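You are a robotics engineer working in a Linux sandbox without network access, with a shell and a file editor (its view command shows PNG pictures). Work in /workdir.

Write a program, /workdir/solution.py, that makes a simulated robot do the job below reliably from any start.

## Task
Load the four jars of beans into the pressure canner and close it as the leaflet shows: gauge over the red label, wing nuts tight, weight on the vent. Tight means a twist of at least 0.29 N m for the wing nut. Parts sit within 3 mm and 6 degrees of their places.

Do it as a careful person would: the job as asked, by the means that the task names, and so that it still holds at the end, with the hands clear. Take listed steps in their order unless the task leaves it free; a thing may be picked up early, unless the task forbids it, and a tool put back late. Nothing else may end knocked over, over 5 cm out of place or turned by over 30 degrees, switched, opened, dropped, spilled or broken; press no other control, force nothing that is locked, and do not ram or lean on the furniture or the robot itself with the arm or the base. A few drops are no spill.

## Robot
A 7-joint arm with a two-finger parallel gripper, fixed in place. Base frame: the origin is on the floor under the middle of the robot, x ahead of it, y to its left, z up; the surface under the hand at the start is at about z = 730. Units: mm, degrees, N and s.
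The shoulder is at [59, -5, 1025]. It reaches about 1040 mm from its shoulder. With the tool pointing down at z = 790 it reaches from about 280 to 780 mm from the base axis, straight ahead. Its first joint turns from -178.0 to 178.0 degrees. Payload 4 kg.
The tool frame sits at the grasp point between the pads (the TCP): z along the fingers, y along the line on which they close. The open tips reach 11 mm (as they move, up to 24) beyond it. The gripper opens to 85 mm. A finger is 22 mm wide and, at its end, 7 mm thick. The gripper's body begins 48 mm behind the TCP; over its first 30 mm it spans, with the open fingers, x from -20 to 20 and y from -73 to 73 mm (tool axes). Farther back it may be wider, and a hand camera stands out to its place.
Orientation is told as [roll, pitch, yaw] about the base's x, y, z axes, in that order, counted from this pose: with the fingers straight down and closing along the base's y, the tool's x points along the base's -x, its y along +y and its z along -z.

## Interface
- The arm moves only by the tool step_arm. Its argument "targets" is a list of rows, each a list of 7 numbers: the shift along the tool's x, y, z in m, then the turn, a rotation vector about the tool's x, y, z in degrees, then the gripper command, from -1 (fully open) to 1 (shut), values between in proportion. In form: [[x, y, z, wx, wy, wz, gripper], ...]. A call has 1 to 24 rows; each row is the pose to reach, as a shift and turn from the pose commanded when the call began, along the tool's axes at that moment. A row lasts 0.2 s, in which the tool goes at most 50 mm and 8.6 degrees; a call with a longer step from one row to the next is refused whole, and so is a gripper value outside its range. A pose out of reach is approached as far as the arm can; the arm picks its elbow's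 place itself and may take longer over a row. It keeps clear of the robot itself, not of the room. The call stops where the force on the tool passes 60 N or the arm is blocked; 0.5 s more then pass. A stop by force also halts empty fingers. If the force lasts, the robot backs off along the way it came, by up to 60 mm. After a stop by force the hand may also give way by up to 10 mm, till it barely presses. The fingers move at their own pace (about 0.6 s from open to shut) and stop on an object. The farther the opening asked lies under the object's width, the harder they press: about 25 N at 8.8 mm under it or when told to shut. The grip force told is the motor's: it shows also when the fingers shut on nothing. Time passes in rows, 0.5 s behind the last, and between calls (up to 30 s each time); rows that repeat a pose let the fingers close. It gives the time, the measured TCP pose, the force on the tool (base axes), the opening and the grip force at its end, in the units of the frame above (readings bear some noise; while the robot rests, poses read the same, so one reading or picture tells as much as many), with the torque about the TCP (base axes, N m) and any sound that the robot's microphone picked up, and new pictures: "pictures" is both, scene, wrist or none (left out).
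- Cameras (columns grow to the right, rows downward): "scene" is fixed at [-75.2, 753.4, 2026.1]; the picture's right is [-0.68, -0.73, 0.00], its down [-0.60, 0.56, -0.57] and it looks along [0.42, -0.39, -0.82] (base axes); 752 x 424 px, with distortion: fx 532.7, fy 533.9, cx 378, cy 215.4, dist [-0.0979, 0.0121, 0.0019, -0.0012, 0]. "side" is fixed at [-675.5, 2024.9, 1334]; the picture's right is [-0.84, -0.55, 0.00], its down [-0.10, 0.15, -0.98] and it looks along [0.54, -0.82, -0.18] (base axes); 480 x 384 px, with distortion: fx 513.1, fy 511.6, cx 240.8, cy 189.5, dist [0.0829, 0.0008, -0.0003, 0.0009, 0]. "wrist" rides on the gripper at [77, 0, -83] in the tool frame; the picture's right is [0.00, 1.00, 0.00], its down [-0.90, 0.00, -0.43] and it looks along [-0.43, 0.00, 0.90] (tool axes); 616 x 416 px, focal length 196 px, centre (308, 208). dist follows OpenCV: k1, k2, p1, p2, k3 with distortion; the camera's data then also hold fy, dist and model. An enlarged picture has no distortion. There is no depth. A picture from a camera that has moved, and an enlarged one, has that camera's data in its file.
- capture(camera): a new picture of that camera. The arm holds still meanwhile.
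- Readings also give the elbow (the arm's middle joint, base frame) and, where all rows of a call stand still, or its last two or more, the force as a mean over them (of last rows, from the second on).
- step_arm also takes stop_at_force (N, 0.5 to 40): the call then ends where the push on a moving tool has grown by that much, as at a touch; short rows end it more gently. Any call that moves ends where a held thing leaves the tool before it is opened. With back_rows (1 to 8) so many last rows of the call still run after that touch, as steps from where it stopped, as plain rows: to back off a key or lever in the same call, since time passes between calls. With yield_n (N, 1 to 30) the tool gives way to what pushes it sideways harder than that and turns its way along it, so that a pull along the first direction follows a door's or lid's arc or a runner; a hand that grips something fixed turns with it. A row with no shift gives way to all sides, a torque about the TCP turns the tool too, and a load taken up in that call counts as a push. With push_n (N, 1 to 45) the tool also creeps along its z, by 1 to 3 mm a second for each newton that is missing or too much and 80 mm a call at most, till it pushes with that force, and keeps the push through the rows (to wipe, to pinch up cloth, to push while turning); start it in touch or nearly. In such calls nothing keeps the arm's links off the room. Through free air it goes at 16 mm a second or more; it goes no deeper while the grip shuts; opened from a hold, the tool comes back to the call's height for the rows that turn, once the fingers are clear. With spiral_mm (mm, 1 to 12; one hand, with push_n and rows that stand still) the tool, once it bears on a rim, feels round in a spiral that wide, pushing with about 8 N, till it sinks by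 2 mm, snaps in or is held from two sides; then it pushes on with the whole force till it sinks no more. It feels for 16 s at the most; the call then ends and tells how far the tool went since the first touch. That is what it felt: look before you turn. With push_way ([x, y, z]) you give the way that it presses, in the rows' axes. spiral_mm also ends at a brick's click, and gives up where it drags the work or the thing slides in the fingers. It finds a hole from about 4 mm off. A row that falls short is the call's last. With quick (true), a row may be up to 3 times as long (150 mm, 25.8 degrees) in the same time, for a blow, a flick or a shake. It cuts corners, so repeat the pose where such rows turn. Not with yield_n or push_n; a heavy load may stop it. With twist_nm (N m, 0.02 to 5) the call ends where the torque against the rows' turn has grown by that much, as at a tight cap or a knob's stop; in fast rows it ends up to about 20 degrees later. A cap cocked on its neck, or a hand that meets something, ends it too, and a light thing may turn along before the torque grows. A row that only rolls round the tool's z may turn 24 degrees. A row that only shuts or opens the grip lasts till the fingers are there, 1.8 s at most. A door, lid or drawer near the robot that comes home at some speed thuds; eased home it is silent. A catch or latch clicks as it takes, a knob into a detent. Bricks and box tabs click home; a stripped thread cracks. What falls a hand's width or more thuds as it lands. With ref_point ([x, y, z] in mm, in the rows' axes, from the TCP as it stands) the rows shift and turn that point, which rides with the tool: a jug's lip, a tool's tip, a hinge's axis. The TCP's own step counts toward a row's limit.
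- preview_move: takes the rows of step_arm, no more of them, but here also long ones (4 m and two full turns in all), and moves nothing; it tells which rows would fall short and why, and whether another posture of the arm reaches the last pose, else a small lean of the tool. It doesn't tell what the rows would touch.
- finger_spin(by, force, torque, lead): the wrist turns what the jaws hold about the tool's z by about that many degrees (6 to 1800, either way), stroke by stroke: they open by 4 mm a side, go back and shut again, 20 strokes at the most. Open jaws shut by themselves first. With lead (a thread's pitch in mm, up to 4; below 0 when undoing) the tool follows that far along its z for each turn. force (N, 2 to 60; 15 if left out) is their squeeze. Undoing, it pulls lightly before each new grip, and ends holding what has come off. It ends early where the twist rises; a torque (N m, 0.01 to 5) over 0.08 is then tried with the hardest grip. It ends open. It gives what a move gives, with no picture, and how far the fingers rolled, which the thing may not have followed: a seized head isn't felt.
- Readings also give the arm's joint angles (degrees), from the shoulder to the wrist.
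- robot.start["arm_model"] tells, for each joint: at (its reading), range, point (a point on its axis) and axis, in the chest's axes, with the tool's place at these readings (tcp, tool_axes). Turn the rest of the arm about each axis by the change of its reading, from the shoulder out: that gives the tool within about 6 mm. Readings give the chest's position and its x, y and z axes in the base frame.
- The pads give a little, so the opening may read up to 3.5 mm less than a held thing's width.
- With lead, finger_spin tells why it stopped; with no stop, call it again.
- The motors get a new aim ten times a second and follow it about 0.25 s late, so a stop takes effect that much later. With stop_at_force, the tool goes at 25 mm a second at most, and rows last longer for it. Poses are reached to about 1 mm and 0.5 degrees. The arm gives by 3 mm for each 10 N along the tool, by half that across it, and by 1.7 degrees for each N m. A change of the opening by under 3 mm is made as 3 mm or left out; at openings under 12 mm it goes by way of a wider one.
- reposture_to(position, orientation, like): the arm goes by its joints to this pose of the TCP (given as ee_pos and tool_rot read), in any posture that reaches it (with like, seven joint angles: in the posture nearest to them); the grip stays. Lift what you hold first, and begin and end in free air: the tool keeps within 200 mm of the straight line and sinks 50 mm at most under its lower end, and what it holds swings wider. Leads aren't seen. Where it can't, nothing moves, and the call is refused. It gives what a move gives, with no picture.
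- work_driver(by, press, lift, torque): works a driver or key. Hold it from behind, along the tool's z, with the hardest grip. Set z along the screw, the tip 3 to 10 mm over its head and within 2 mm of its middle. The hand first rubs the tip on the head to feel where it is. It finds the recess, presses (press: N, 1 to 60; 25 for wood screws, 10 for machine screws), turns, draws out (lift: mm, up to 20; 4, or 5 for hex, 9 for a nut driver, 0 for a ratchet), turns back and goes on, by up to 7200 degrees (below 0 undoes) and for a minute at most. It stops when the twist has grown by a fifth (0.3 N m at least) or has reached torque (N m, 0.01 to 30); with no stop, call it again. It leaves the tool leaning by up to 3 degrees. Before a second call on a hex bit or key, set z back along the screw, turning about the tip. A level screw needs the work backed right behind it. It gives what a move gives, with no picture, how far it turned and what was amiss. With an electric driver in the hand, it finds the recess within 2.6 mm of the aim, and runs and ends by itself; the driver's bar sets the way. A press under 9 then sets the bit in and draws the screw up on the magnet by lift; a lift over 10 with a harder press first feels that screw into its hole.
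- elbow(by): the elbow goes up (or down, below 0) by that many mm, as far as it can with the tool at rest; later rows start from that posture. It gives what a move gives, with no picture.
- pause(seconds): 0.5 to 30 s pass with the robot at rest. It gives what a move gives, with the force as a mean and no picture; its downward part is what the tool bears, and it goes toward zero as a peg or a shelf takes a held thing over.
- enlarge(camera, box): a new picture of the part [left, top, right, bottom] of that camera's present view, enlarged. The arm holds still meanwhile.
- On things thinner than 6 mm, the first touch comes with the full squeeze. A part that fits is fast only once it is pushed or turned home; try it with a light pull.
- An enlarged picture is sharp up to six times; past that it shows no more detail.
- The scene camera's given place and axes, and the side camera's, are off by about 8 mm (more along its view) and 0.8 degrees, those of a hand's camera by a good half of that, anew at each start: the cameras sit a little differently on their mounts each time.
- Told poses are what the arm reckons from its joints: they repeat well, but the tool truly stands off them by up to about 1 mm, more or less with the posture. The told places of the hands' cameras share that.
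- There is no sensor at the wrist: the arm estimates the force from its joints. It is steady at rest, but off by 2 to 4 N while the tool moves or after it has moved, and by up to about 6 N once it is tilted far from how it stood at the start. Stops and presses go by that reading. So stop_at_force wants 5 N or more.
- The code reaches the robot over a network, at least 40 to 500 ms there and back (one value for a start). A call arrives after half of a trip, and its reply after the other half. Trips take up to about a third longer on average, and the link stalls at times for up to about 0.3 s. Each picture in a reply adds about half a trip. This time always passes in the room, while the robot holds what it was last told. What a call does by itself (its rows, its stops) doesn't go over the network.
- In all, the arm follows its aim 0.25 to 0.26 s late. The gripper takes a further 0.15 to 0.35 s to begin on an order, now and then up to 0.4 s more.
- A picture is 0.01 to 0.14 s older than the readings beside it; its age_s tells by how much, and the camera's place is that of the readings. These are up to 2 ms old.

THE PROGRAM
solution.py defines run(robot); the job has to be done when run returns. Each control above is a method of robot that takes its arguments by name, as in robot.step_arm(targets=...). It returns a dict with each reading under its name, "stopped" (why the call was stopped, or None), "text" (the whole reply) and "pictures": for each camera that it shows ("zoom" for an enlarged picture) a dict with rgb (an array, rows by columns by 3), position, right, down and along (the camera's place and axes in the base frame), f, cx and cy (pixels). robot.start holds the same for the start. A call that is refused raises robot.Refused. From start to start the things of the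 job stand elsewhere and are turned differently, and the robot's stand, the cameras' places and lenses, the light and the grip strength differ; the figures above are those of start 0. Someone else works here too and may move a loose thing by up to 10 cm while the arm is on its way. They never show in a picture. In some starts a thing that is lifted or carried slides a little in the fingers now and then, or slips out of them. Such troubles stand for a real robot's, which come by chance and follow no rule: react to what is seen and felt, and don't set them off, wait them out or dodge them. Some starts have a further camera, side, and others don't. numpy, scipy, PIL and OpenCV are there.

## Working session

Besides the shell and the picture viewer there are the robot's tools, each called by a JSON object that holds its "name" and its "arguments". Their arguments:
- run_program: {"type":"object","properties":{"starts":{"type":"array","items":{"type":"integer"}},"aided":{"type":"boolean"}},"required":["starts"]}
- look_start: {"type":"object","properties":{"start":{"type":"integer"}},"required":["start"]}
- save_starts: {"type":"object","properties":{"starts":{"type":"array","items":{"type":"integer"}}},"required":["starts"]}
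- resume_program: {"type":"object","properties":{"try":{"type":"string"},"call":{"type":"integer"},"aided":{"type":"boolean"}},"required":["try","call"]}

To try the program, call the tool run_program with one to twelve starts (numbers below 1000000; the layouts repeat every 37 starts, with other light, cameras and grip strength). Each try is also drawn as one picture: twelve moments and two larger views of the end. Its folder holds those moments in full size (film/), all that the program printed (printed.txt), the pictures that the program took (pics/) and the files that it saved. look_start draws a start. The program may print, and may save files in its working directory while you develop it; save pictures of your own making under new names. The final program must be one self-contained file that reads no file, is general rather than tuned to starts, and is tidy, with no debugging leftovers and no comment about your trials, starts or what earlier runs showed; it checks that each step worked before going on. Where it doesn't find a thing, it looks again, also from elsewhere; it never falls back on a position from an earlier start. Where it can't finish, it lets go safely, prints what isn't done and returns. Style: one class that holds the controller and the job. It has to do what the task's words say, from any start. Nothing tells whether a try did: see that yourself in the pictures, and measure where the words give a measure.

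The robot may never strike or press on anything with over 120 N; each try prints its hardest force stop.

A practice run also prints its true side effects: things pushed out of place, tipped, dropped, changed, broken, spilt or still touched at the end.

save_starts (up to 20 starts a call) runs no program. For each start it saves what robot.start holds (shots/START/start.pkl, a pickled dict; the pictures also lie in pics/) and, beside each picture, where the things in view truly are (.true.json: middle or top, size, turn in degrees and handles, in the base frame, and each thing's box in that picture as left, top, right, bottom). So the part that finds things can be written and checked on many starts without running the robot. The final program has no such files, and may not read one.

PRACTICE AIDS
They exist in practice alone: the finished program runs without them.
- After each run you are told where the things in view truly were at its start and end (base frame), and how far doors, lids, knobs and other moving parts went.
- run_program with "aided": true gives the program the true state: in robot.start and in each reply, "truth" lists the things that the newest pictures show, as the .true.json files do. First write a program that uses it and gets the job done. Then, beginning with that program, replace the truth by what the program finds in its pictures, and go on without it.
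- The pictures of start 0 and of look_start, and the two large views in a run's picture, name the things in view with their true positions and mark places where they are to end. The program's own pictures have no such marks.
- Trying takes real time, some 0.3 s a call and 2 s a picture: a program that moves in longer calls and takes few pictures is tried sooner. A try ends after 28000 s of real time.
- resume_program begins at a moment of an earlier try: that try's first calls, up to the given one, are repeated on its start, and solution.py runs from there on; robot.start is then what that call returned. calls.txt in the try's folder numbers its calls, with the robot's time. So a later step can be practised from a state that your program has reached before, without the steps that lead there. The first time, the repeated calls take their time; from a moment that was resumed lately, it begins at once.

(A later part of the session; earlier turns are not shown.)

```bash
cd /workdir; cat src/c_arm.py src/d_sight.py
```

```text
class Canner:
    """The arm's controller, its sight and the job."""

    def __init__(self, robot):
        self.robot = robot
        self.reading = {}
        self.things = []
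        self.held, self.grasp = None, EYE
        self.last_lost = None
        self.offsets = []
        self.note(robot.start)
        self.opening = self.reading["width"]
        chest = np.array(self.reading["chest position"])
        self.shoulder = chest + np.array([*robot.start["arm_model"]["point"][0][:2], 0.])
        self.mount = np.linalg.inv(self.hand) @ self.told_camera(robot.start["pictures"]["wrist"])
        self.mount[:3, 3] = CAMERA_PLACE
        self.mount_error = EYE
        self.table = TABLE_HEIGHT
        self.white = self.wood = np.zeros(2)

    # ------------------------------------------------------------------ arm

    def note(self, reply):
        """Keep the readings of a reply; tell whether the call ran to its end."""
        self.reading.update(reply)
        self.hand = pose(self.reading["ee_pos"] + np.median(self.offsets[-9:] or [np.zeros(3)], 0), 180.)
        self.hand[:3, :3] = Rotation.from_euler(
            "xyz", self.reading["tool_rot"], degrees=True).as_matrix() @ self.hand[:3, :3]
        if self.held:
            self.held.frame = self.hand @ np.linalg.inv(self.grasp)
        return not reply["stopped"]

    def azimuth(self, frame):
        return bearing(frame[..., :3, 3] - self.shoulder)

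    def radius(self, frame):
        return apart(frame, pose(self.shoulder))

    def posture(self, hand):
        """Reach, wrist bend and wrist twist of the arm at these hand poses, with the elbow up."""
        wrist = hand[..., :3, 3] + HAND_LENGTH * hand[..., :3, 2] - self.shoulder
        reach = np.linalg.norm(wrist, axis=-1)
        fold = (FOREARM ** 2 + reach ** 2 - UPPER_ARM ** 2) / (2 * FOREARM * reach)
        slope = (np.arcsin(wrist[..., 2] / reach) - np.arccos(np.clip(fold, -1, 1)))[..., None]
        forearm = toward(bearing(wrist)) * np.cos(slope) + UP * np.sin(slope)
        forearm = np.einsum("...i,...ij->...j", forearm, hand[..., :3, :3])
        return reach, np.degrees(np.arccos(np.clip(-forearm[..., 2], -1, 1))), -bearing(forearm)

    def moment(self, hand, mass):
        """What the shoulder bears, in kg mm, with this mass in the hand."""
        return 3.14 * self.radius(hand @ pose(HAND_LENGTH * UP)) + (1.21 + mass) * self.radius(hand)

    def within_reach(self, hand, point):
        """This hand pose, leant toward the robot about a point as far as the arm needs it."""
        axis = toward(bearing(point - self.shoulder) - 90)
        for angle in np.arange(0, 60, .5):
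            leant = pose(point, lean=angle * axis) @ pose(-point) @ hand
            reach, bend, _ = self.posture(leant)
            if reach <= MAX_REACH and bend <= MAX_BEND:
                break
        return leant

    def follow(self, path, **guard):
        """Run through these hand poses; tell whether nothing stopped the arm."""
        grip = float(np.clip(1 - 2 * self.opening / 85, -1, 1))
        for first in range(0, len(path), 22):
            rows = []
            for hand in path[first:first + 22]:
                shift, turn = gap(self.hand, hand)
                rows.append([*map(float, np.r_[shift / 1000, turn] * [1, -1, -1, 1, -1, -1]), grip])
            if not self.note(self.robot.step_arm(targets=rows, pictures="none", **guard)):
                return False
            if not alike(self.hand, hand, 25, 12):
                raise RuntimeError("the arm fell short of a pose")
        return True

    def pivot(self):
        """The frame that is kept on course, as the hand sees it: its own, or that of a held thing."""
        if not self.held:
            return EYE
        return pose(-MODELS[self.held.kind].top * UP) if self.held.tipped else np.linalg.inv(self.grasp)

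    def move(self, goal, stride=45., **guard):
        """Glide to a hand pose; tell whether nothing stopped the arm."""
        ends, pivot = [self.hand, goal], self.pivot()
        (start, yaw, lean), (end, end_yaw, end_lean) = (split(hand @ pivot) for hand in ends)
        sides = [self.azimuth(hand) + wrap(split(hand)[1] - self.azimuth(hand)) for hand in ends]
        turn = sides[1] - sides[0] + wrap(end_yaw - yaw - sides[1] + sides[0])
        first, last = (np.array([np.hypot(*p[:2]), bearing(p), p[2]])
                       for p in (start - self.shoulder, end - self.shoulder))
        count = 1
        while True:
            path = []
            for part in np.arange(1, count + 1) / count:
                part -= .1 * np.sin(2 * np.pi * part)
                radius, azimuth, height = first + part * (last - first)
                point = self.shoulder + radius * toward(azimuth) + height * UP
                frame = pose(point, yaw + part * turn, lean + part * (end_lean - lean))
                path.append(self.within_reach(frame @ np.linalg.inv(pivot), point))
            steps = np.linalg.norm([gap(*pair) for pair in zip([self.hand] + path, path)], axis=2)
            haste = max((steps / [stride, 7.5]).max(), abs(turn) / 7.5 / count)
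            if haste <= 1 or count > 100:
                return self.follow(path, **guard)
            count = int(count * haste) + 1

    def go(self, goal, stride=45.):
        """Glide to a hand pose through free air. Something that comes off the fingers halts the arm once."""
        for _ in range(3):
            arrived = self.move(goal, stride)
            self.check_hold()
            if arrived:
                return
            if "held thing" not in self.reading["stopped"]:
                break
        raise RuntimeError("the arm was stopped on its way")

    def descend(self, goal, force=7., stride=8.):
        """Go down to a hand pose, stopping at a touch; a stop counts once it comes twice in one place."""
        for _ in range(4):
            height = self.hand[2, 3]
            arrived = self.move(goal, stride, stop_at_force=force)
            self.check_hold()
            if arrived or height - self.hand[2, 3] < 1:
                break
        return arrived

    def holding(self):
        return bool(self.held) and self.reading["width"] > self.held.width - 8

    def check_hold(self):
        if self.held and not self.holding():
            raise RuntimeError("the " + self.held.kind + " slipped out of the fingers")

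    def headroom(self):
        """The height at which the pivot passes over everything on the table."""
        tops = [thing.frame[2, 3] + MODELS[thing.kind].top for thing in self.things if thing is not self.held]
        return max([self.table + MODELS["pot"].top, *tops]) + 45

    def travel(self, goal):
        """Go to a hand pose by a way that passes over everything on the table."""
        ends, pivot = [self.hand, goal], self.pivot()
        way = []
        if apart(self.hand @ pivot, goal @ pivot) > 15 or np.linalg.norm(gap(*ends)[1]) > 12:
            tops = [raised(hand, max(0., self.headroom() - (hand @ pivot)[2, 3])) for hand in ends]
            inner = []
            for hand in tops:
                radius = self.radius(hand @ pivot)
                shift = (np.clip(radius, 400, 520) - radius) * toward(self.azimuth(hand @ pivot))
                inner.append(pose(shift) @ hand)
            swing = np.linalg.norm(gap(*tops)[1]) > 40
            way = [tops[0], *(inner if swing else []), tops[1]]
        stride = 20. if self.held and MODELS[self.held.kind].mass > .5 else 45.
        for hand in way:
            if not any(alike(hand, other, 8, 3) for other in (self.hand, goal)):
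                self.go(hand, stride)
        self.go(goal, stride)

    def set_opening(self, width):
        """Drive the fingers to this opening and give the opening that they reach."""
        self.opening = width
        grip = float(np.clip(1 - 2 * width / 85, -1, 1))
        self.note(self.robot.step_arm(targets=[[0, 0, 0, 0, 0, 0, grip]] * 2, pictures="none"))
        return self.reading["width"]

    def straighten(self, hand):
        """Go to a hand pose in free air, with the elbow brought straight up."""
        reach, bend, twist = self.posture(hand)
        like = [float(angle) for angle in (self.azimuth(hand), 15, 0, 85, 0, bend, twist)]
        turn = Rotation.from_matrix((hand @ pose(yaw=180.))[:3, :3]).as_euler("xyz", degrees=True)
        try:
            self.note(self.robot.reposture_to(
                position=hand[:3, 3].tolist(), orientation=turn.tolist(), like=like))
        except self.robot.Refused:
            self.travel(hand)

    def rise(self):
        """Take the hand up, well clear of everything on the table, as far as the arm gets."""
        height = self.headroom() + 60 - self.hand[2, 3]
        if height > 5:
            with contextlib.suppress(RuntimeError):
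                self.go(raised(self.hand, height), 20)

    def keep_posture(self):
        """With an empty hand: bring the elbow up again if it has swung aside, or the wrist has flipped."""
        angles = self.reading["joint angles"]
        if abs(angles[2]) > 35 or angles[5] < 10:
            print("posture", angles) #dev
            self.rise()
            self.straighten(self.outlook(self.hand[:3, 3]))

    # --------------------------------------------------------------- camera

    @staticmethod
    def told_camera(picture):
        camera = pose(picture["position"])
        axes = np.array([picture[axis] for axis in ("right", "down", "along")]).T
        camera[:3, :3] = Rotation.from_matrix(axes).as_matrix()
        return camera

    def snap(self, point=None, radius=None):
        """A picture of the hand camera: all that it sees, or enlarged around a point.

        The camera's told place stands a little off the arm's readings; these are made to agree with it.
        """
        if point is None:
            picture = self.robot.capture(camera="wrist")["pictures"]["wrist"]
        else:
            whole = self.robot.start["pictures"]["wrist"]
            size = np.array(whole["rgb"].shape[1::-1])
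            seen = apply(np.linalg.inv(self.hand @ self.mount @ self.mount_error), point)
            depth = max(seen[2], 1.)
            half = size / 2 * np.clip(2 * whole["f"] * radius / depth / size[1], 1 / 6, .98)
            middle = np.clip([whole["cx"], whole["cy"]] + whole["f"] * seen[:2] / depth, half, size - half)
            box = [int(round(edge)) for edge in (*(middle - half), *(middle + half))]
            picture = self.robot.enlarge(camera="wrist", box=box)["pictures"]["zoom"]
        view = self.make_view(picture, self.reading["width"])
        self.offsets.append(view.hand[:3, 3] - self.reading["ee_pos"])
        self.hand = view.hand
        return view

    def make_view(self, picture, opening):
        camera = self.told_camera(picture)
        shades = cv2.GaussianBlur(np.log(picture["rgb"].astype(np.float32) + 25), (0, 0), .8)
        view = SimpleNamespace(rgb=picture["rgb"], shades=shades, tensor=edge_tensor(shades), camera=camera,
                               focal=picture["f"], centre=np.array([picture["cx"], picture["cy"]]) - .5,
                               hand=camera @ np.linalg.inv(self.mount), clear=np.zeros(shades.shape[:2], np.uint8))
        view.clear[3:-3, 3:-3] = 1
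        for block in hand_blocks(opening)[:7]:
            corners = self.project(view, apply(view.hand, block)).astype(np.int32)
            cv2.fillConvexPoly(view.clear, cv2.convexHull(corners), 0)
        return view

    def viewpoint(self, point, distance, side, slant, lift=0.):
        """The hand pose that shows a point from this distance, lift degrees over the picture's middle.

        The camera stands at the bearing side from the point, counted from straight away from the
        robot, and its line of sight to the point slants from the vertical.
        """
        sight = apply(self.mount, distance * np.array([0, -np.sin(np.radians(lift)), np.cos(np.radians(lift))]))
        own_slant = np.degrees(np.arctan2(*(self.mount[[0, 2], 3] - sight[[0, 2]])))
        hand = (pose(point, bearing(point - self.shoulder) + side)
                @ pose(lean=(0, slant - own_slant, 0)) @ pose(-sight))
        return self.within_reach(hand, point)

    def outlook(self, place):
        """The hand pose that looks straight down on a place, or as near to it as suits the arm."""
        point = np.clip(self.radius(pose(place)), 380, 680) * toward(self.azimuth(pose(place)))
        return self.viewpoint(point + [*self.shoulder[:2], self.table], 470, 0, 0, 5)

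    def look_down(self, place):
        self.keep_posture()
        self.travel(self.outlook(place))

    # ---------------------------------------------------------------- sight

    def project(self, view, points, mount_error=None):
        camera = view.camera @ (self.mount_error if mount_error is None else mount_error)
        seen = (points - camera[:3, 3]) @ camera[:3, :3]
        return view.centre + view.focal * seen[..., :2] / np.maximum(seen[..., 2:], 1.)

    @staticmethod
    def scale(view, kind, frame):
        """Pixels for each mm at a thing."""
        return view.focal / max(apply(np.linalg.inv(view.camera) @ frame, MODELS[kind].middle * UP)[2], 30.)

    def profiles(self, view, edges, frame, reach):
        """The picture along the normals of model edges, up to reach pixels to either side."""
        pixels = self.project(view, apply(frame, edges[:, :3]))
        along = self.project(view, apply(frame, edges[:, :3] + .1 * np.cross(edges[:, 3:6], edges[:, 6:9]))) - pixels
        normals = along[:, ::-1] * [1, -1] / (np.linalg.norm(along, axis=1)[:, None] + 1e-9)
        offsets = np.linspace(-reach, reach, 2 * int(np.clip(2 * reach, 3, 16)) + 1)
        tensor = sample(view.tensor, pixels[:, None] + offsets[:, None] * normals[:, None], cv2.INTER_CUBIC)
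        across, down = normals.T[..., None]
        aligned = tensor[..., 0] * (across ** 2 - down ** 2) + tensor[..., 1] * 2 * across * down
        clear = sample(view.clear, pixels[None], cv2.INTER_NEAREST)[0] > 0
        agreement = aligned.mean(1) / (np.abs(tensor[..., 2]).mean(1) + FAINT_EDGE * min(1, 1.5 / reach))
        return SimpleNamespace(pixels=pixels, normals=normals, offsets=offsets, clear=clear,
                               strength=np.sqrt(np.maximum(aligned, 0)), agreement=agreement * clear)

    @staticmethod
    def facing(kind, view, frame):
        """The model's sharp edges, and those of its soft ones that lie on its outline."""
        edges = MODELS[kind].edges
        rays = apply(np.linalg.inv(frame), view.camera[:3, 3]) - edges[:, :3]
        return edges[(edges[:, 9] == 0) | ((rays * edges[:, 3:6]).sum(1) * (rays * edges[:, 6:9]).sum(1) < 0)]

    def visible(self, kind, view, frame):
        """The model's edges that neither the thing itself nor a thing of another kind hides."""
        edges = self.facing(kind, view, frame)
        places = apply(frame, edges[:, :3])
        rays = view.camera[:3, 3] - places
        rays /= np.linalg.norm(rays, axis=1)[:, None]
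        points = places[:, None] + np.r_[2:12:2, 12:170:6][:, None] * rays[:, None]
        screens = [(kind, frame)] + [
            (thing.kind, thing.frame) for thing in self.things
            if thing.kind != kind and not (MODELS[kind].fixed and thing.seated)
            and apart(thing.frame, frame) < MODELS[kind].extent + MODELS[thing.kind].extent]
        shown = np.ones(len(edges), bool)
        for other, place in screens:
            shown[shown] = clearance(MODELS[other].solids, apply(np.linalg.inv(place), points[shown])).min(1) > -.2
        return edges[shown]

    def match(self, view, edges, frame, reach):
        """For model edges with a picture edge nearby: their places, that edge's pixels and its normals."""
        seen = self.profiles(view, edges, frame, reach + 1)
        before, here, after = seen.strength[:, :-2], seen.strength[:, 1:-1], seen.strength[:, 2:]
        offsets = seen.offsets[1:-1]
        peaks = np.sqrt(here) * (here >= before) * (here > after) * (here ** 2 > FAINT_EDGE / 2)
        best = np.arange(len(edges)), np.argmax(peaks * np.exp(-.5 * (offsets / reach) ** 2), axis=1)
        found = seen.clear & (peaks[best] > 0)
        between = (before - after)[best] / np.minimum((before - 2 * here + after)[best], -1e-9) / 2
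        shifts = offsets[best[1]] + between * (offsets[1] - offsets[0])
        return edges[found, :3], (seen.pixels + shifts[:, None] * seen.normals)[found], seen.normals[found]

    def fit(self, kind, views, frame, slack=ON_TABLE, pivot=None, mount_slack=(0.,) * 6, spread=4.):
        """Lay a model's edges on those in the pictures, starting within spread mm of them.

        slack tells how far the thing may shift and turn along the pivot's axes, and mount_slack
        the same for the camera on its mount.
        """
        slack = np.r_[slack, mount_slack]
        free, prior = np.eye(12)[slack > 0], np.diag(slack[slack > 0] ** -2.)
        pivot = frame if pivot is None else pivot
        within, mount_error = np.linalg.inv(pivot) @ frame, self.mount_error

        def moved(change):
            change = change @ free
            return (pivot @ pose(change[:3], lean=change[3:6]) @ within,
                    mount_error @ pose(change[6:9], lean=change[9:]))

        def misses(change):
            thing, camera = moved(change)
            return np.concatenate([
                ((self.project(view, apply(thing, points), camera) - pixels) * normals).sum(1) * 3 / reach
                for view, reach, (points, pixels, normals) in zip(views, reaches, matches)])

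        change = np.zeros(len(free))
        shown = [self.visible(kind, view, frame) for view in views]
        if min(map(len, shown)) < 8:
            return frame
        for width in np.geomspace(spread, .4, 7):
            reaches = [max(1.5, width * self.scale(view, kind, frame)) for view in views]
            matches = [self.match(view, edges, frame, reach) for view, edges, reach in zip(views, shown, reaches)]
            miss = misses(change)
            slopes = np.array([misses(change + .01 * axis) - miss for axis in np.eye(len(free))]).T / .01
            step = np.zeros(len(free))
            for _ in range(6):
                weighed = slopes.T / (1 + (miss + slopes @ step) ** 2) * min(1, 40 * len(views) / (len(miss) + 1))
                step = -np.linalg.solve(weighed @ slopes + prior, weighed @ miss + prior @ change)
            change = change + step
            frame, self.mount_error = moved(change)
        return frame

    def support(self, kind, view, frame):
        """How well a picture bears out a thing at this pose, from 0 to 1."""
        reach = max(1.5, .5 * self.scale(view, kind, frame))
        edges = self.visible(kind, view, frame)
        if len(edges) < 8:
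            return 0.
        seen = self.profiles(view, edges, frame, reach)
        return seen.agreement.sum() / max(seen.clear.sum(), .25 * len(self.facing(kind, view, frame)))

    def spots(self, kind, view, frame, span, count):
        """The poses, up to span from this one, where the picture best shows the model's circles."""
        shape = MODELS[kind]
        cell = max(shape.cell, .7 / self.scale(view, kind, frame))
        steps = np.arange(-(span + shape.circles[0][0]) // cell - 3, (span + shape.circles[0][0]) // cell + 5) * cell
        x, y = np.meshgrid(steps, steps)
        blurred = cv2.GaussianBlur(view.shades, (0, 0), max(.3, .5 * cell * self.scale(view, kind, frame)))
        score = 0
        for radius, height in shape.circles:
            pixels = self.project(view, apply(frame, np.dstack([x, y, np.full_like(x, height)])))
            tensor = edge_tensor(sample(blurred, pixels))
            weight = sample(view.clear, pixels, cv2.INTER_NEAREST) / (tensor[..., 2] + FAINT_EDGE)
            near = np.arange(-(radius // cell) - 2, radius // cell + 3)
            near = near + 1j * near[:, None]
            band = np.exp(-.5 * ((np.abs(near) - radius / cell) / .6) ** 2)
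            kernel = band / band.sum() * np.exp(2j * np.angle(near))
            for index, part in enumerate((kernel.real, kernel.imag)):
                score = score + cv2.filter2D(tensor[..., index] * weight, -1, part, borderType=cv2.BORDER_CONSTANT)
        score[np.hypot(x, y) > span] = 0
        found = []
        for _ in range(count):
            best = np.unravel_index(score.argmax(), score.shape)
            if score[best] > .15 * len(shape.circles):
                found.append(frame @ pose((x[best], y[best], 0)))
            score[np.hypot(x - x[best], y - y[best]) < shape.circles[0][0] / 2] = 0
        return found

    def best_turn(self, kind, view, frame):
        """The pose turned about its axis so that the model's edges agree best with the picture."""
        shape = MODELS[kind]
        reach = max(1.5, (1.5 if kind == "rack" else shape.cell) * self.scale(view, kind, frame))
        step = 5 if kind == "nut" else 1.5
        turns = [frame @ pose(yaw=yaw) for yaw in np.arange(-shape.turns / 2, shape.turns / 2 + 1, step)]
        return max(turns, key=lambda turn: self.profiles(
            view, self.facing(kind, view, turn), turn, reach).agreement.mean())

    def sightings(self, kind, view, frame, span, count=3, depth=0.):
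        """Likely poses of a thing within span mm of this one and depth mm of its level, the best first."""
        found = []
        for height in np.arange(-depth, depth + 1, 7):
            for spot in self.spots(kind, view, raised(frame, height), span, count):
                spot = self.fit(kind, [view], self.best_turn(kind, view, spot), (30, 30, depth, 0, 0, 10),
                                spread=1.5 * MODELS[kind].cell)
                found.append((self.support(kind, view, spot), spot))
        return best_first(found)

    def lying(self, kind, view, place, span):
        """Likely poses of a fallen thing with its middle within span mm of a place, the best first.

        The picture is from above. What tells the thing is its tint, and an outline filled with other than wood.
        """
        shape = MODELS[kind]
        middle, cell = np.r_[place[:2], self.table + shape.fallen.height], 1 + shape.top / 30
        tints = tint(view.rgb) - self.white
        foreign = np.float32(view.clear * ~among(tints, self.wood - .2, self.wood + .2))
        own = np.float32(view.clear * among(tints, *shape.tint))
        shifts, grid = level_grid(span, cell), level_grid(20 * cell, cell)
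        moves = self.project(view, middle + shifts) - self.project(view, middle)
        trials = []
        for tilt, roll in shape.fallen.rests:
            rest = pose(yaw=roll, lean=(0, tilt, 0)) @ pose(-shape.top / 2 * UP)
            columns = apply(np.linalg.inv(rest), grid + np.arange(-14, 15, 2)[:, None, None] * UP)
            depth = clearance(shape.solids, columns).min(0)
            body = cap = depth < -1
            if shape.fallen.tinted:
                cap = body & (columns[0, :, 2] > shape.fallen.tinted)
                body = body & ~cap
            parts = (foreign, grid[body]), (foreign, grid[(depth > 3) & (depth < 3 + 2 * cell)]), (own, grid[cap])
            for yaw in range(0, 360, 10):
                bed = pose(middle, yaw)
                inside, outside, tinted = (
                    sample(image, moves[:, None] + self.project(view, apply(bed, thinned(points, 70)))).mean(1)
                    for image, points in parts)
                scores = (inside - outside) * np.sqrt(tinted)
                trials.append((scores.max(), pose(shifts[scores.argmax()]) @ bed @ rest))
        axis = stations((0, 0, 0), shape.top * UP, 5)
        trials = [(score, frame) for score, frame in trials if self.room(apply(frame, axis), from_above=False) > 3]
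        found = [(score, self.settle(kind, view, frame, 2 * cell)) for score, frame in best_first(trials)[:12]]
        return best_first([(score * self.support(kind, view, frame), frame) for score, frame in found
                           if len(self.visible(kind, view, frame)) > .4 * len(self.facing(kind, view, frame))])

    def settle(self, kind, view, frame, spread):
        """The pose of a thing that stands or lies near this one, fitted with its height and slant kept."""
        shape = MODELS[kind]
        return self.fit(kind, [view], frame, (30, 30, 0, 0, 0, 10 * bool(shape.turns or not upright(frame))),
                        pose(apply(frame, shape.top / 2 * UP)), spread=spread)

    def tints(self, view, points):
        """The tints at those of the points that are in view."""
        pixels = self.project(view, points)[None]
        return tint(sample(view.rgb, pixels))[sample(view.clear, pixels, cv2.INTER_NEAREST) > 0] - self.white

    def share(self, view, points, low, high):
        """The share of these points that show a tint in this range."""
        tints = self.tints(view, points)
        return among(tints, low, high).sum() / max(len(tints), len(points) / 3)

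    def looks_right(self, kind, view, frame):
        """Whether what is seen there has the thing's colour and stands on the table."""
        shape = MODELS[kind]
        around = apply(frame, circle(.8 * shape.extent, 0, 24))
        return (self.share(view, apply(frame, shape.face), *shape.tint) > .5
                and self.share(view, around, self.wood - .2, self.wood + .2) > .2)
```

```bash
cd /workdir; sed -n 1,380p src/e_job.py
```

```text
    # ------------------------------------------------------- finding things

    def loose(self, kind):
        return [thing for thing in self.things if thing.kind == kind and not thing.seated]

    def seated(self, kind):
        return [thing for thing in self.things if thing.kind == kind and thing.seated]

    def missing(self, kind):
        return MODELS[kind].count - sum(thing.kind == kind for thing in self.things)

    def close_up(self, kind, frame, margin=0.):
        shape = MODELS[kind]
        if upright(frame):
            return self.snap(apply(frame, shape.middle * UP), shape.extent + margin)
        return self.snap(apply(frame, shape.top / 2 * UP), 1.3 * shape.extent + margin)

    def confirm(self, kind, frame, span=12.):
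        """The pose at which an enlarged picture shows a thing near this pose, or None."""
        if not upright(frame):
            return self.measure(kind, frame, 5.)
        found = self.sightings(kind, self.close_up(kind, frame, span / 2), frame, span, 2)
        return found[0][1] if found and found[0][0] > SURE else None

    def table_places(self):
        """Places over which to search the table."""
        for radius, azimuths in ((520, (40, 10, 70, -20, 100, -50)), (380, (-35, -5, 25, 55, 85)),
                                 (680, (85, 55, 25, -5, -35))):
            for azimuth in azimuths:
                yield self.shoulder + radius * toward(azimuth)

    def find_pot(self):
        """Find the pot, and from pictures all around it the camera's true seat on the hand."""
        for index, place in enumerate(self.table_places()):
            (self.travel if index else self.straighten)(self.outlook(place))
            view = self.snap()
            found = self.sightings("pot", view, pose([*view.camera[:2, 3], self.table]), 480, 1, 14)
            if found and found[0][0] > SURE and self.calibrate(pose([*found[0][1][:2, 3], self.table])):
                return
        raise RuntimeError("the pot was not found")

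    def calibrate(self, pot):
        views, places = [], []
        for side, slant, distance in ((-140, 35, 330), (-60, 15, 310), (0, 25, 290), (60, 35, 310), (140, 20, 330)):
            self.travel(self.viewpoint(apply(pot, MODELS["pot"].middle * UP), distance, side, slant, 10))
            view = self.close_up("pot", pot, 10)
            for support, place in self.sightings("pot", view, pot, 50, 1, 21)[:1]:
                if support > SURE:
                    views.append(view)
                    places.append(place[:3, 3] - self.table * UP)
        if len(views) < 4:
            return False
        terms = np.vstack([np.hstack([-view.camera[:3, :3], np.eye(3)[:, :2]]) for view in views])
        answer = np.linalg.lstsq(terms, np.concatenate(places), rcond=None)[0]
        self.mount_error = pose(answer[:3]) @ self.mount_error
        pot = self.best_turn("pot", views[0], pose([*answer[3:], self.table]))
        rim = apply(pot, MODELS["pot"].face)
        self.white = np.median(np.vstack([self.tints(view, rim) for view in views]), 0)

        def evidence(turn):
            label = apply(turn, LABEL)
            facing = [view for view in views if (view.camera[:3, 3] - label[0]) @ turn[:3, 0] < -20]
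            red = max([self.share(view, label, (.6, -.3), (2.5, .4)) for view in facing], default=0)
            return red + sum(self.support("pot", view, turn) for view in views)

        pot = max((pot @ pose(yaw=yaw) for yaw in STUDS), key=evidence)
        pot = self.fit("pot", views, pot, (30, 30, .5, 0, 0, 10), mount_slack=(5, 5, 5, .5, .5, .5))
        if min(self.support("pot", view, pot) for view in views) < SURE:
            self.mount_error, self.white = EYE, np.zeros(2)
            return False
        self.table = pot[2, 3]
        fan = np.vstack([radius * toward(np.arange(-90., 91, 6)) for radius in (150, 180, 210)])
        self.wood = np.median(np.vstack([
            self.tints(view, apply(pose(pot[:3, 3], bearing(view.camera[:3, 3] - pot[:3, 3])), fan))
            for view in views]), 0)
        self.things.append(SimpleNamespace(kind="pot", frame=pot, seated=True))
        return True

    def scan(self, span=480.):
        """Bring the list of loose things up to date with what the camera shows from here."""
        view = self.snap()
        under = pose([*view.camera[:2, 3], self.table])
        for kind in PARTS:
            shape = MODELS[kind]
            if len(self.seated(kind)) == shape.count:
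                continue
            seen = [frame for support, frame in self.sightings(kind, view, under, span, 2 * shape.count + 2)
                    if support > .3 and self.looks_right(kind, view, frame)]
            unseen = [thing for thing in self.loose(kind) if all(apart(thing.frame, frame) > 6 for frame in seen)]
            for frame in seen:
                if any(apart(thing.frame, frame) <= 6 for thing in self.loose(kind)):
                    continue
                frame = self.confirm(kind, frame)
                if frame is None or apart(frame, self.seated("pot")[0].frame) < 120:
                    continue
                near = [thing for thing in self.loose(kind) if apart(thing.frame, frame) < shape.circles[0][0] * 1.8]
                if not near and not self.missing(kind):
                    near = [thing for thing in unseen if apart(thing.frame, frame) < 130]
                if near:
                    min(near, key=lambda thing: apart(thing.frame, frame)).frame = frame
                elif self.missing(kind):
                    self.things.append(SimpleNamespace(kind=kind, frame=frame, seated=False))

    def survey(self, kinds):
        """Search the table until all things of these kinds are known."""
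        for place in self.table_places():
            if not any(map(self.missing, kinds)):
                return
            self.look_down(place)
            self.scan()
        lacking = [kind for kind in kinds if self.missing(kind)]
        if lacking:
            raise RuntimeError("not found: " + ", ".join(lacking))

    def forget(self, thing):
        self.things = [other for other in self.things if other is not thing]
        self.last_lost = thing.frame

    def add_new(self, kind, frame):
        """List a missing thing at this pose, unless one of its kind is known to be there."""
        if frame is not None and self.missing(kind) and all(
                apart(thing.frame, frame) > 20 for thing in self.things if thing.kind == kind):
            print("FOUND", kind, *split(frame), self.versus(kind, frame)) #dev
            self.things.append(SimpleNamespace(kind=kind, frame=frame, seated=False))

    def search_canner(self, kind, seat):
        """Look whether a lost thing stands in or on the canner, at the level of its seat."""
        self.look_down(self.canner().frame[:3, 3])
        if not self.watch_canner():
            self.find_canner()
        frame = self.canner().frame @ seat
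        span = 140. if kind == "jar" else 8.
        for support, found in self.sightings(kind, self.close_up(kind, frame, span), frame, span, 5, 7):
            if support > SURE and (kind != "jar" or apart(found, self.canner().frame) < 80):
                self.add_new(kind, found)

    def search(self, kind, seat):
        """Search for a lost thing from where it was lost outward. It may have come to lie on its side."""
        self.set_opening(85)
        if apart(self.last_lost, self.canner().frame) < 170:
            self.search_canner(kind, seat)
        centre = self.canner().frame[:3, 3]
        steps = np.arange(-420, 421, 140)
        for shift in sorted(itertools.product(steps, steps), key=np.linalg.norm):
            place = np.r_[self.last_lost[:2, 3] + shift, self.table]
            if self.missing(kind) and 240 < self.radius(pose(place)) < 950:
                beside = centre + max(200, apart(pose(place), pose(centre))) * toward(bearing(place - centre))
                self.look_down(beside)
                self.scan()
                if self.missing(kind) and MODELS[kind].fallen:
                    self.add_new(kind, self.find_fallen(kind, place))
        self.survey([kind])

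    def find_fallen(self, kind, place):
        """The pose of a fallen thing near this place, from a picture of that part and a closer one, or None."""
        shape = MODELS[kind]
        for span, least in ((80, .8 * shape.fallen.sure), (15, shape.fallen.sure)):
            found = self.lying(kind, self.snap(place, 1.4 * span + .7 * shape.top + 20), place, span)
            if found: print("  lying", kind, span, np.array([a for a, _ in found[:3]]) * 100, self.versus(kind, found[0][1])) #dev
            if not found or found[0][0] < least:
                return None
            place = apply(found[0][1], shape.top / 2 * UP)
        return found[0][1]

    def canner(self):
        """The part of the canner by which its place is told: the lid once that is on, else the pot."""
        return (self.seated("lid") + self.seated("pot"))[0]

    def watch_canner(self):
        """Make sure of the canner's place; tell whether it could be seen from here."""
        base = self.canner()
        view = self.close_up(base.kind, base.frame)
        frame = self.fit(base.kind, [view], base.frame, (1, 1, 0, 0, 0, .4), spread=2.5)
        if self.support(base.kind, view, frame) < SURE:
            return False
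        self.shift_canner(frame)
        return True

    def shift_canner(self, frame):
        shift = frame @ np.linalg.inv(self.canner().frame)
        for thing in self.things:
            if thing.seated:
                thing.frame = shift @ thing.frame

    def find_canner(self):
        """Look for the canner from beside it, where a held thing does not hide it."""
        base = self.canner()
        radius = self.radius(base.frame)
        aside = np.degrees(np.arccos(np.clip((radius ** 2 + 470 ** 2 - 350 ** 2) / (2 * radius * 470), -1, 1)))
        aside *= 1 if self.azimuth(self.hand) > self.azimuth(base.frame) else -1
        _, yaw, lean = split(self.grasp if self.held else EYE)
        lean = apply(pose(yaw=-yaw), lean)
        for turn in (aside, -aside, .7 * aside, -.7 * aside):
            point = np.r_[self.shoulder[:2], self.table + 390] + 470 * toward(self.azimuth(base.frame) + turn)
            heading = bearing(base.frame[:3, 3] - point) + (80 + lean[1] / 2) * np.sign(turn)
            self.travel(pose(point, heading) @ pose(lean=lean))
            for support, frame in self.sightings(base.kind, self.snap(), base.frame, 200, 2)[:1]:
                frame = self.confirm(base.kind, frame) if support > .35 else None
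                if frame is not None:
                    yaw = wrap(gap(base.frame, frame)[1][2], 120)
                    print("canner", gap(base.frame, frame)[0], round(yaw, 1)) #dev
                    if apart(base.frame, frame) > 5 or abs(yaw) > 2.5:
                        self.shift_canner(pose(frame[:3, 3], split(base.frame)[1] + yaw))
                    return
        raise RuntimeError("the canner is no longer to be seen")

    # --------------------------------------------------------------- taking

    def room(self, points, mine=None, from_above=True):
        """How near these points come to other things."""
        room = np.inf
        for thing in self.things:
            shape = MODELS[thing.kind]
            near = points[np.hypot(*(points - thing.frame[:3, 3])[:, :2].T) < max(shape.extent, shape.top + 20)]
            if thing is not mine and len(near):
                near = apply(np.linalg.inv(thing.frame), near)
                room = min(room, clearance(shape.solids, near, from_above and upright(thing.frame)).min())
        return room

    def strain(self, hand, opening, rise, mine):
        """How ill a hand pose suits the arm and the things around, also on the way up from it."""
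        reach, bend, twist = self.posture(np.array([hand, raised(hand, rise)]))
        side = wrap(split(hand)[1] - self.azimuth(hand))
        blocks = hand_blocks(opening)
        return (3 * max(0, reach[0] - 720) + .3 * max(0, reach[1] - 715) + .3 * max(0, 290 - reach[0])
                + .5 * max(0, 18 - bend.min()) + 3 * max(0, bend[0] - MAX_BEND)
                + 3 * max(0, max(abs(side), *abs(twist)) - 140)
                + max(0, abs(wrap(twist - side)).max() - 35) + abs(side) / 60
                + squeeze(apply(hand, np.vstack(blocks[2:]))[:, 2].min() - self.table)
                + squeeze(self.room(apply(hand, np.vstack(blocks)), mine)))

    def ready(self, kind):
        """The loose things of a kind to choose from: one that is in the canner, else all that stand upright."""
        standing = [thing for thing in self.loose(kind) if upright(thing.frame)]
        return [thing for thing in standing if apart(thing.frame, self.canner().frame) < 100] or standing

    def plan(self, kind, seat=None):
        """The loose thing of a kind that is easiest to take and to seat, the grasp and its width."""
        shape = MODELS[kind]
        rolls = sorted(range(-30, 31, 3), key=abs) if kind == "lid" else (0,)
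        least, best = np.inf, None

        @functools.cache
        def seating(yaw, pitch, width):
            return 0 if seat is None else self.best_seat(seat, kind, self.grasp_at(shape, yaw, pitch), width)[0]

        for pitch, roll, hold, thing in itertools.product(
                sorted(range(-48, 49, 4), key=abs), rolls, shape.holds, self.ready(kind)):
            cost = (pitch / 8) ** 2 + abs(roll) * 1.5 + hold.cost
            if cost < least:
                cost += seating(hold.yaw % shape.seat_turns, pitch, hold.width)
            if cost < least:
                grasp = self.grasp_at(shape, hold.yaw, pitch, roll)
                cost += self.strain(thing.frame @ grasp, hold.width + GAPE, 20, thing)
                points = apply(grasp, np.vstack(hand_blocks(hold.width + GAPE)))
                cost += squeeze(np.min(clearance(shape.fittings, points)) + 6)
                cost += .05 * max(0, self.moment(thing.frame @ grasp, shape.mass) - MAX_MOMENT)
            if cost < least:
                least, best = cost, (thing, grasp, hold.width)
        print("plan", kind, round(least, 1), round(split(best[1])[1]), split(best[1])[2], best[0].frame[:3, 3], self.reading["joint angles"]) #dev
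        return best

    def best_seat(self, seat, kind, grasp, width):
        """Of the turns at which a thing fits its seat, the cost of the easiest and that turned seat."""
        seats = [seat @ pose(yaw=turn) for turn in range(0, 360, MODELS[kind].seat_turns)]
        costs = [self.strain(self.canner().frame @ turned @ grasp, width + 8, 40, self.held) for turned in seats]
        return min(costs), seats[np.argmin(costs)]

    @staticmethod
    def grasp_at(shape, yaw, pitch, roll=0):
        return pose(shape.grip[0] * UP, yaw) @ pose(lean=(roll, pitch, 0)) @ pose(shape.grip[1] * UP)

    @staticmethod
    def drawn_back(hand, height):
        """The hand pose higher up, in the plane between the pads."""
        return pose(height * (UP - hand[2, 1] * hand[:3, 1])) @ hand

    def measure(self, kind, frame, spread=3.):
        """The pose of a thing that is within a few mm of this one, or None if no picture shows it."""
        view = self.close_up(kind, frame)
        found = self.settle(kind, view, frame, spread)
        print("  measure", kind, round(self.support(kind, view, found), 2), *gap(frame, found), self.versus(kind, found)) #dev
        return found if self.support(kind, view, found) > (SURE if upright(frame) else SURE_LYING) else None

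    def grip(self, thing, grasp, width):
        """Shut the fingers on a thing, unless it or its neighbours have moved; tell whether it is held."""
        self.set_opening(width + GAPE)
        height = max(55., self.table + 160 - (thing.frame @ grasp)[2, 3])
        self.travel(self.drawn_back(thing.frame @ grasp, height))
        before = [other.frame for other in self.things]
        self.scan(220.)
        frame = self.confirm(thing.kind, thing.frame)
        if frame is None:
            print("LOST", thing.kind) #dev
            self.forget(thing)
            return False
        thing.frame = frame
        if len(before) != len(self.things) or not all(
                alike(old, other.frame, 8, 15) for old, other in zip(before, self.things)):
            return False
        self.go(self.drawn_back(frame @ grasp, height))
        if self.descend(frame @ grasp) and self.measure(thing.kind, frame) is not None:
            if abs(self.set_opening(0) - width) < 4:
                frame = self.measure(thing.kind, frame)
                thing.home = thing.frame if frame is None else frame
                self.hold(thing, thing.home)
                return True
            print("width", self.reading["width"]) #dev
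            self.set_opening(width + GAPE)
        print("MISSED", thing.kind, gap(thing.frame @ grasp, self.hand)[0]) #dev
        self.go(self.drawn_back(self.hand, height), 15)
        return False

    def hold(self, thing, frame):
        """Note that a thing at this pose is between the shut fingers."""
        thing.frame, thing.width, thing.tipped = frame, self.reading["width"], not upright(frame)
        self.held, self.grasp = thing, np.linalg.inv(frame) @ self.hand

    def let_go(self):
        """Open the fingers and take the hand up from the thing."""
        thing, self.held = self.held, None
        self.set_opening(thing.width + (7 if thing.kind == "jar" else 12))
        self.go(self.drawn_back(self.hand, 60), 12)

    def way_in(self, thing):
        """The best shift over the table that brings a thing nearer to the robot and past the others."""
        shape = MODELS[thing.kind]
        least, best = np.inf, None
        for turn in range(0, 150, 10):
            step = 10 * toward(self.azimuth(thing.frame) + 110 + turn)
            worst = 0
            for count in range(25):
                frame = pose(count * step) @ thing.frame
                worst = max(worst, count and squeeze(self.room(apply(frame, shape.edges[:, :3]), thing)))
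                cost = worst + max(0, self.radius(frame) - shape.farthest + 40) + .5 * count
                if cost < least:
                    least, best = cost, count * step
        return best

    def draw_near(self, kind):
        """Slide a thing that stands too far out for the arm to lift toward the robot; tell whether it tried."""
        far = [thing for thing in self.loose(kind) if self.radius(thing.frame) > MODELS[kind].farthest]
        if not far or np.linalg.norm(self.way_in(far[0])) < 15:
            return False
        if self.grip(*self.plan(kind)):
            print("DRAW", self.way_in(self.held), self.radius(self.held.frame)) #dev
            self.move(pose(self.way_in(self.held)) @ self.hand, 10, stop_at_force=20)
            print("DRAWN", self.radius(self.held.frame), self.reading["ft_force"], self.reading["stopped"]) #dev
            self.let_go()
        return True

    def free_sites(self, thing):
        """Level frames on the table where the hand has most room to lean toward their x, with their costs."""
        known = [getattr(other, "home", other.frame)[:2, 3] for other in self.things]
        places = {tuple(np.round((first + second) / 60) * 30) for first, second in itertools.product(known, known)}
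        sites = []
        for place, yaw in itertools.product(places, range(0, 360, 20)):
            site = pose([*place, self.table], yaw)
            hands = [site @ pose(30 * UP, flip, (0, 45, 0)) for flip in (0, 180)]
            cost = min(self.strain(hand, 70, 60, thing) for hand in hands) + apart(site, thing.frame) / 100
            sites.append((cost + squeeze(self.room(apply(site, level_grid(45, 15)), thing)), site))
        return sorted(sites, key=lambda pair: pair[0])[:40]

    def plan_turn(self, thing):
        """The grasp for a fallen thing, its width, and the pose at which to put it down.

        That is upright, the hand leaning one way as it takes the thing and the other way as it puts it
        down. Where the arm cannot lean so far, the thing is first laid on its side where it can.
        """
        shape = MODELS[thing.kind]
        heading, tilt = bearing(thing.frame[:3, 2]), np.linalg.norm(split(thing.frame)[2])
        bedded = np.linalg.inv(pose(apply(thing.frame, shape.top / 2 * UP), heading)) @ thing.frame
        sites = self.free_sites(thing)
        standing = [(cost / 4, site @ pose(shape.top / 2 * UP, 180.) @ pose(lean=(0, -tilt, 0)) @ bedded)
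                    for cost, site in sites]
        lying = [(cost + 50, site @ pose(shape.fallen.height * UP, lean=(0, 90 - tilt, 0)) @ bedded)
                 for cost, site in sites]
        least, best = np.inf, None
        for hold, pitch in itertools.product(shape.fallen.holds, range(-45, 46, 5)):
```

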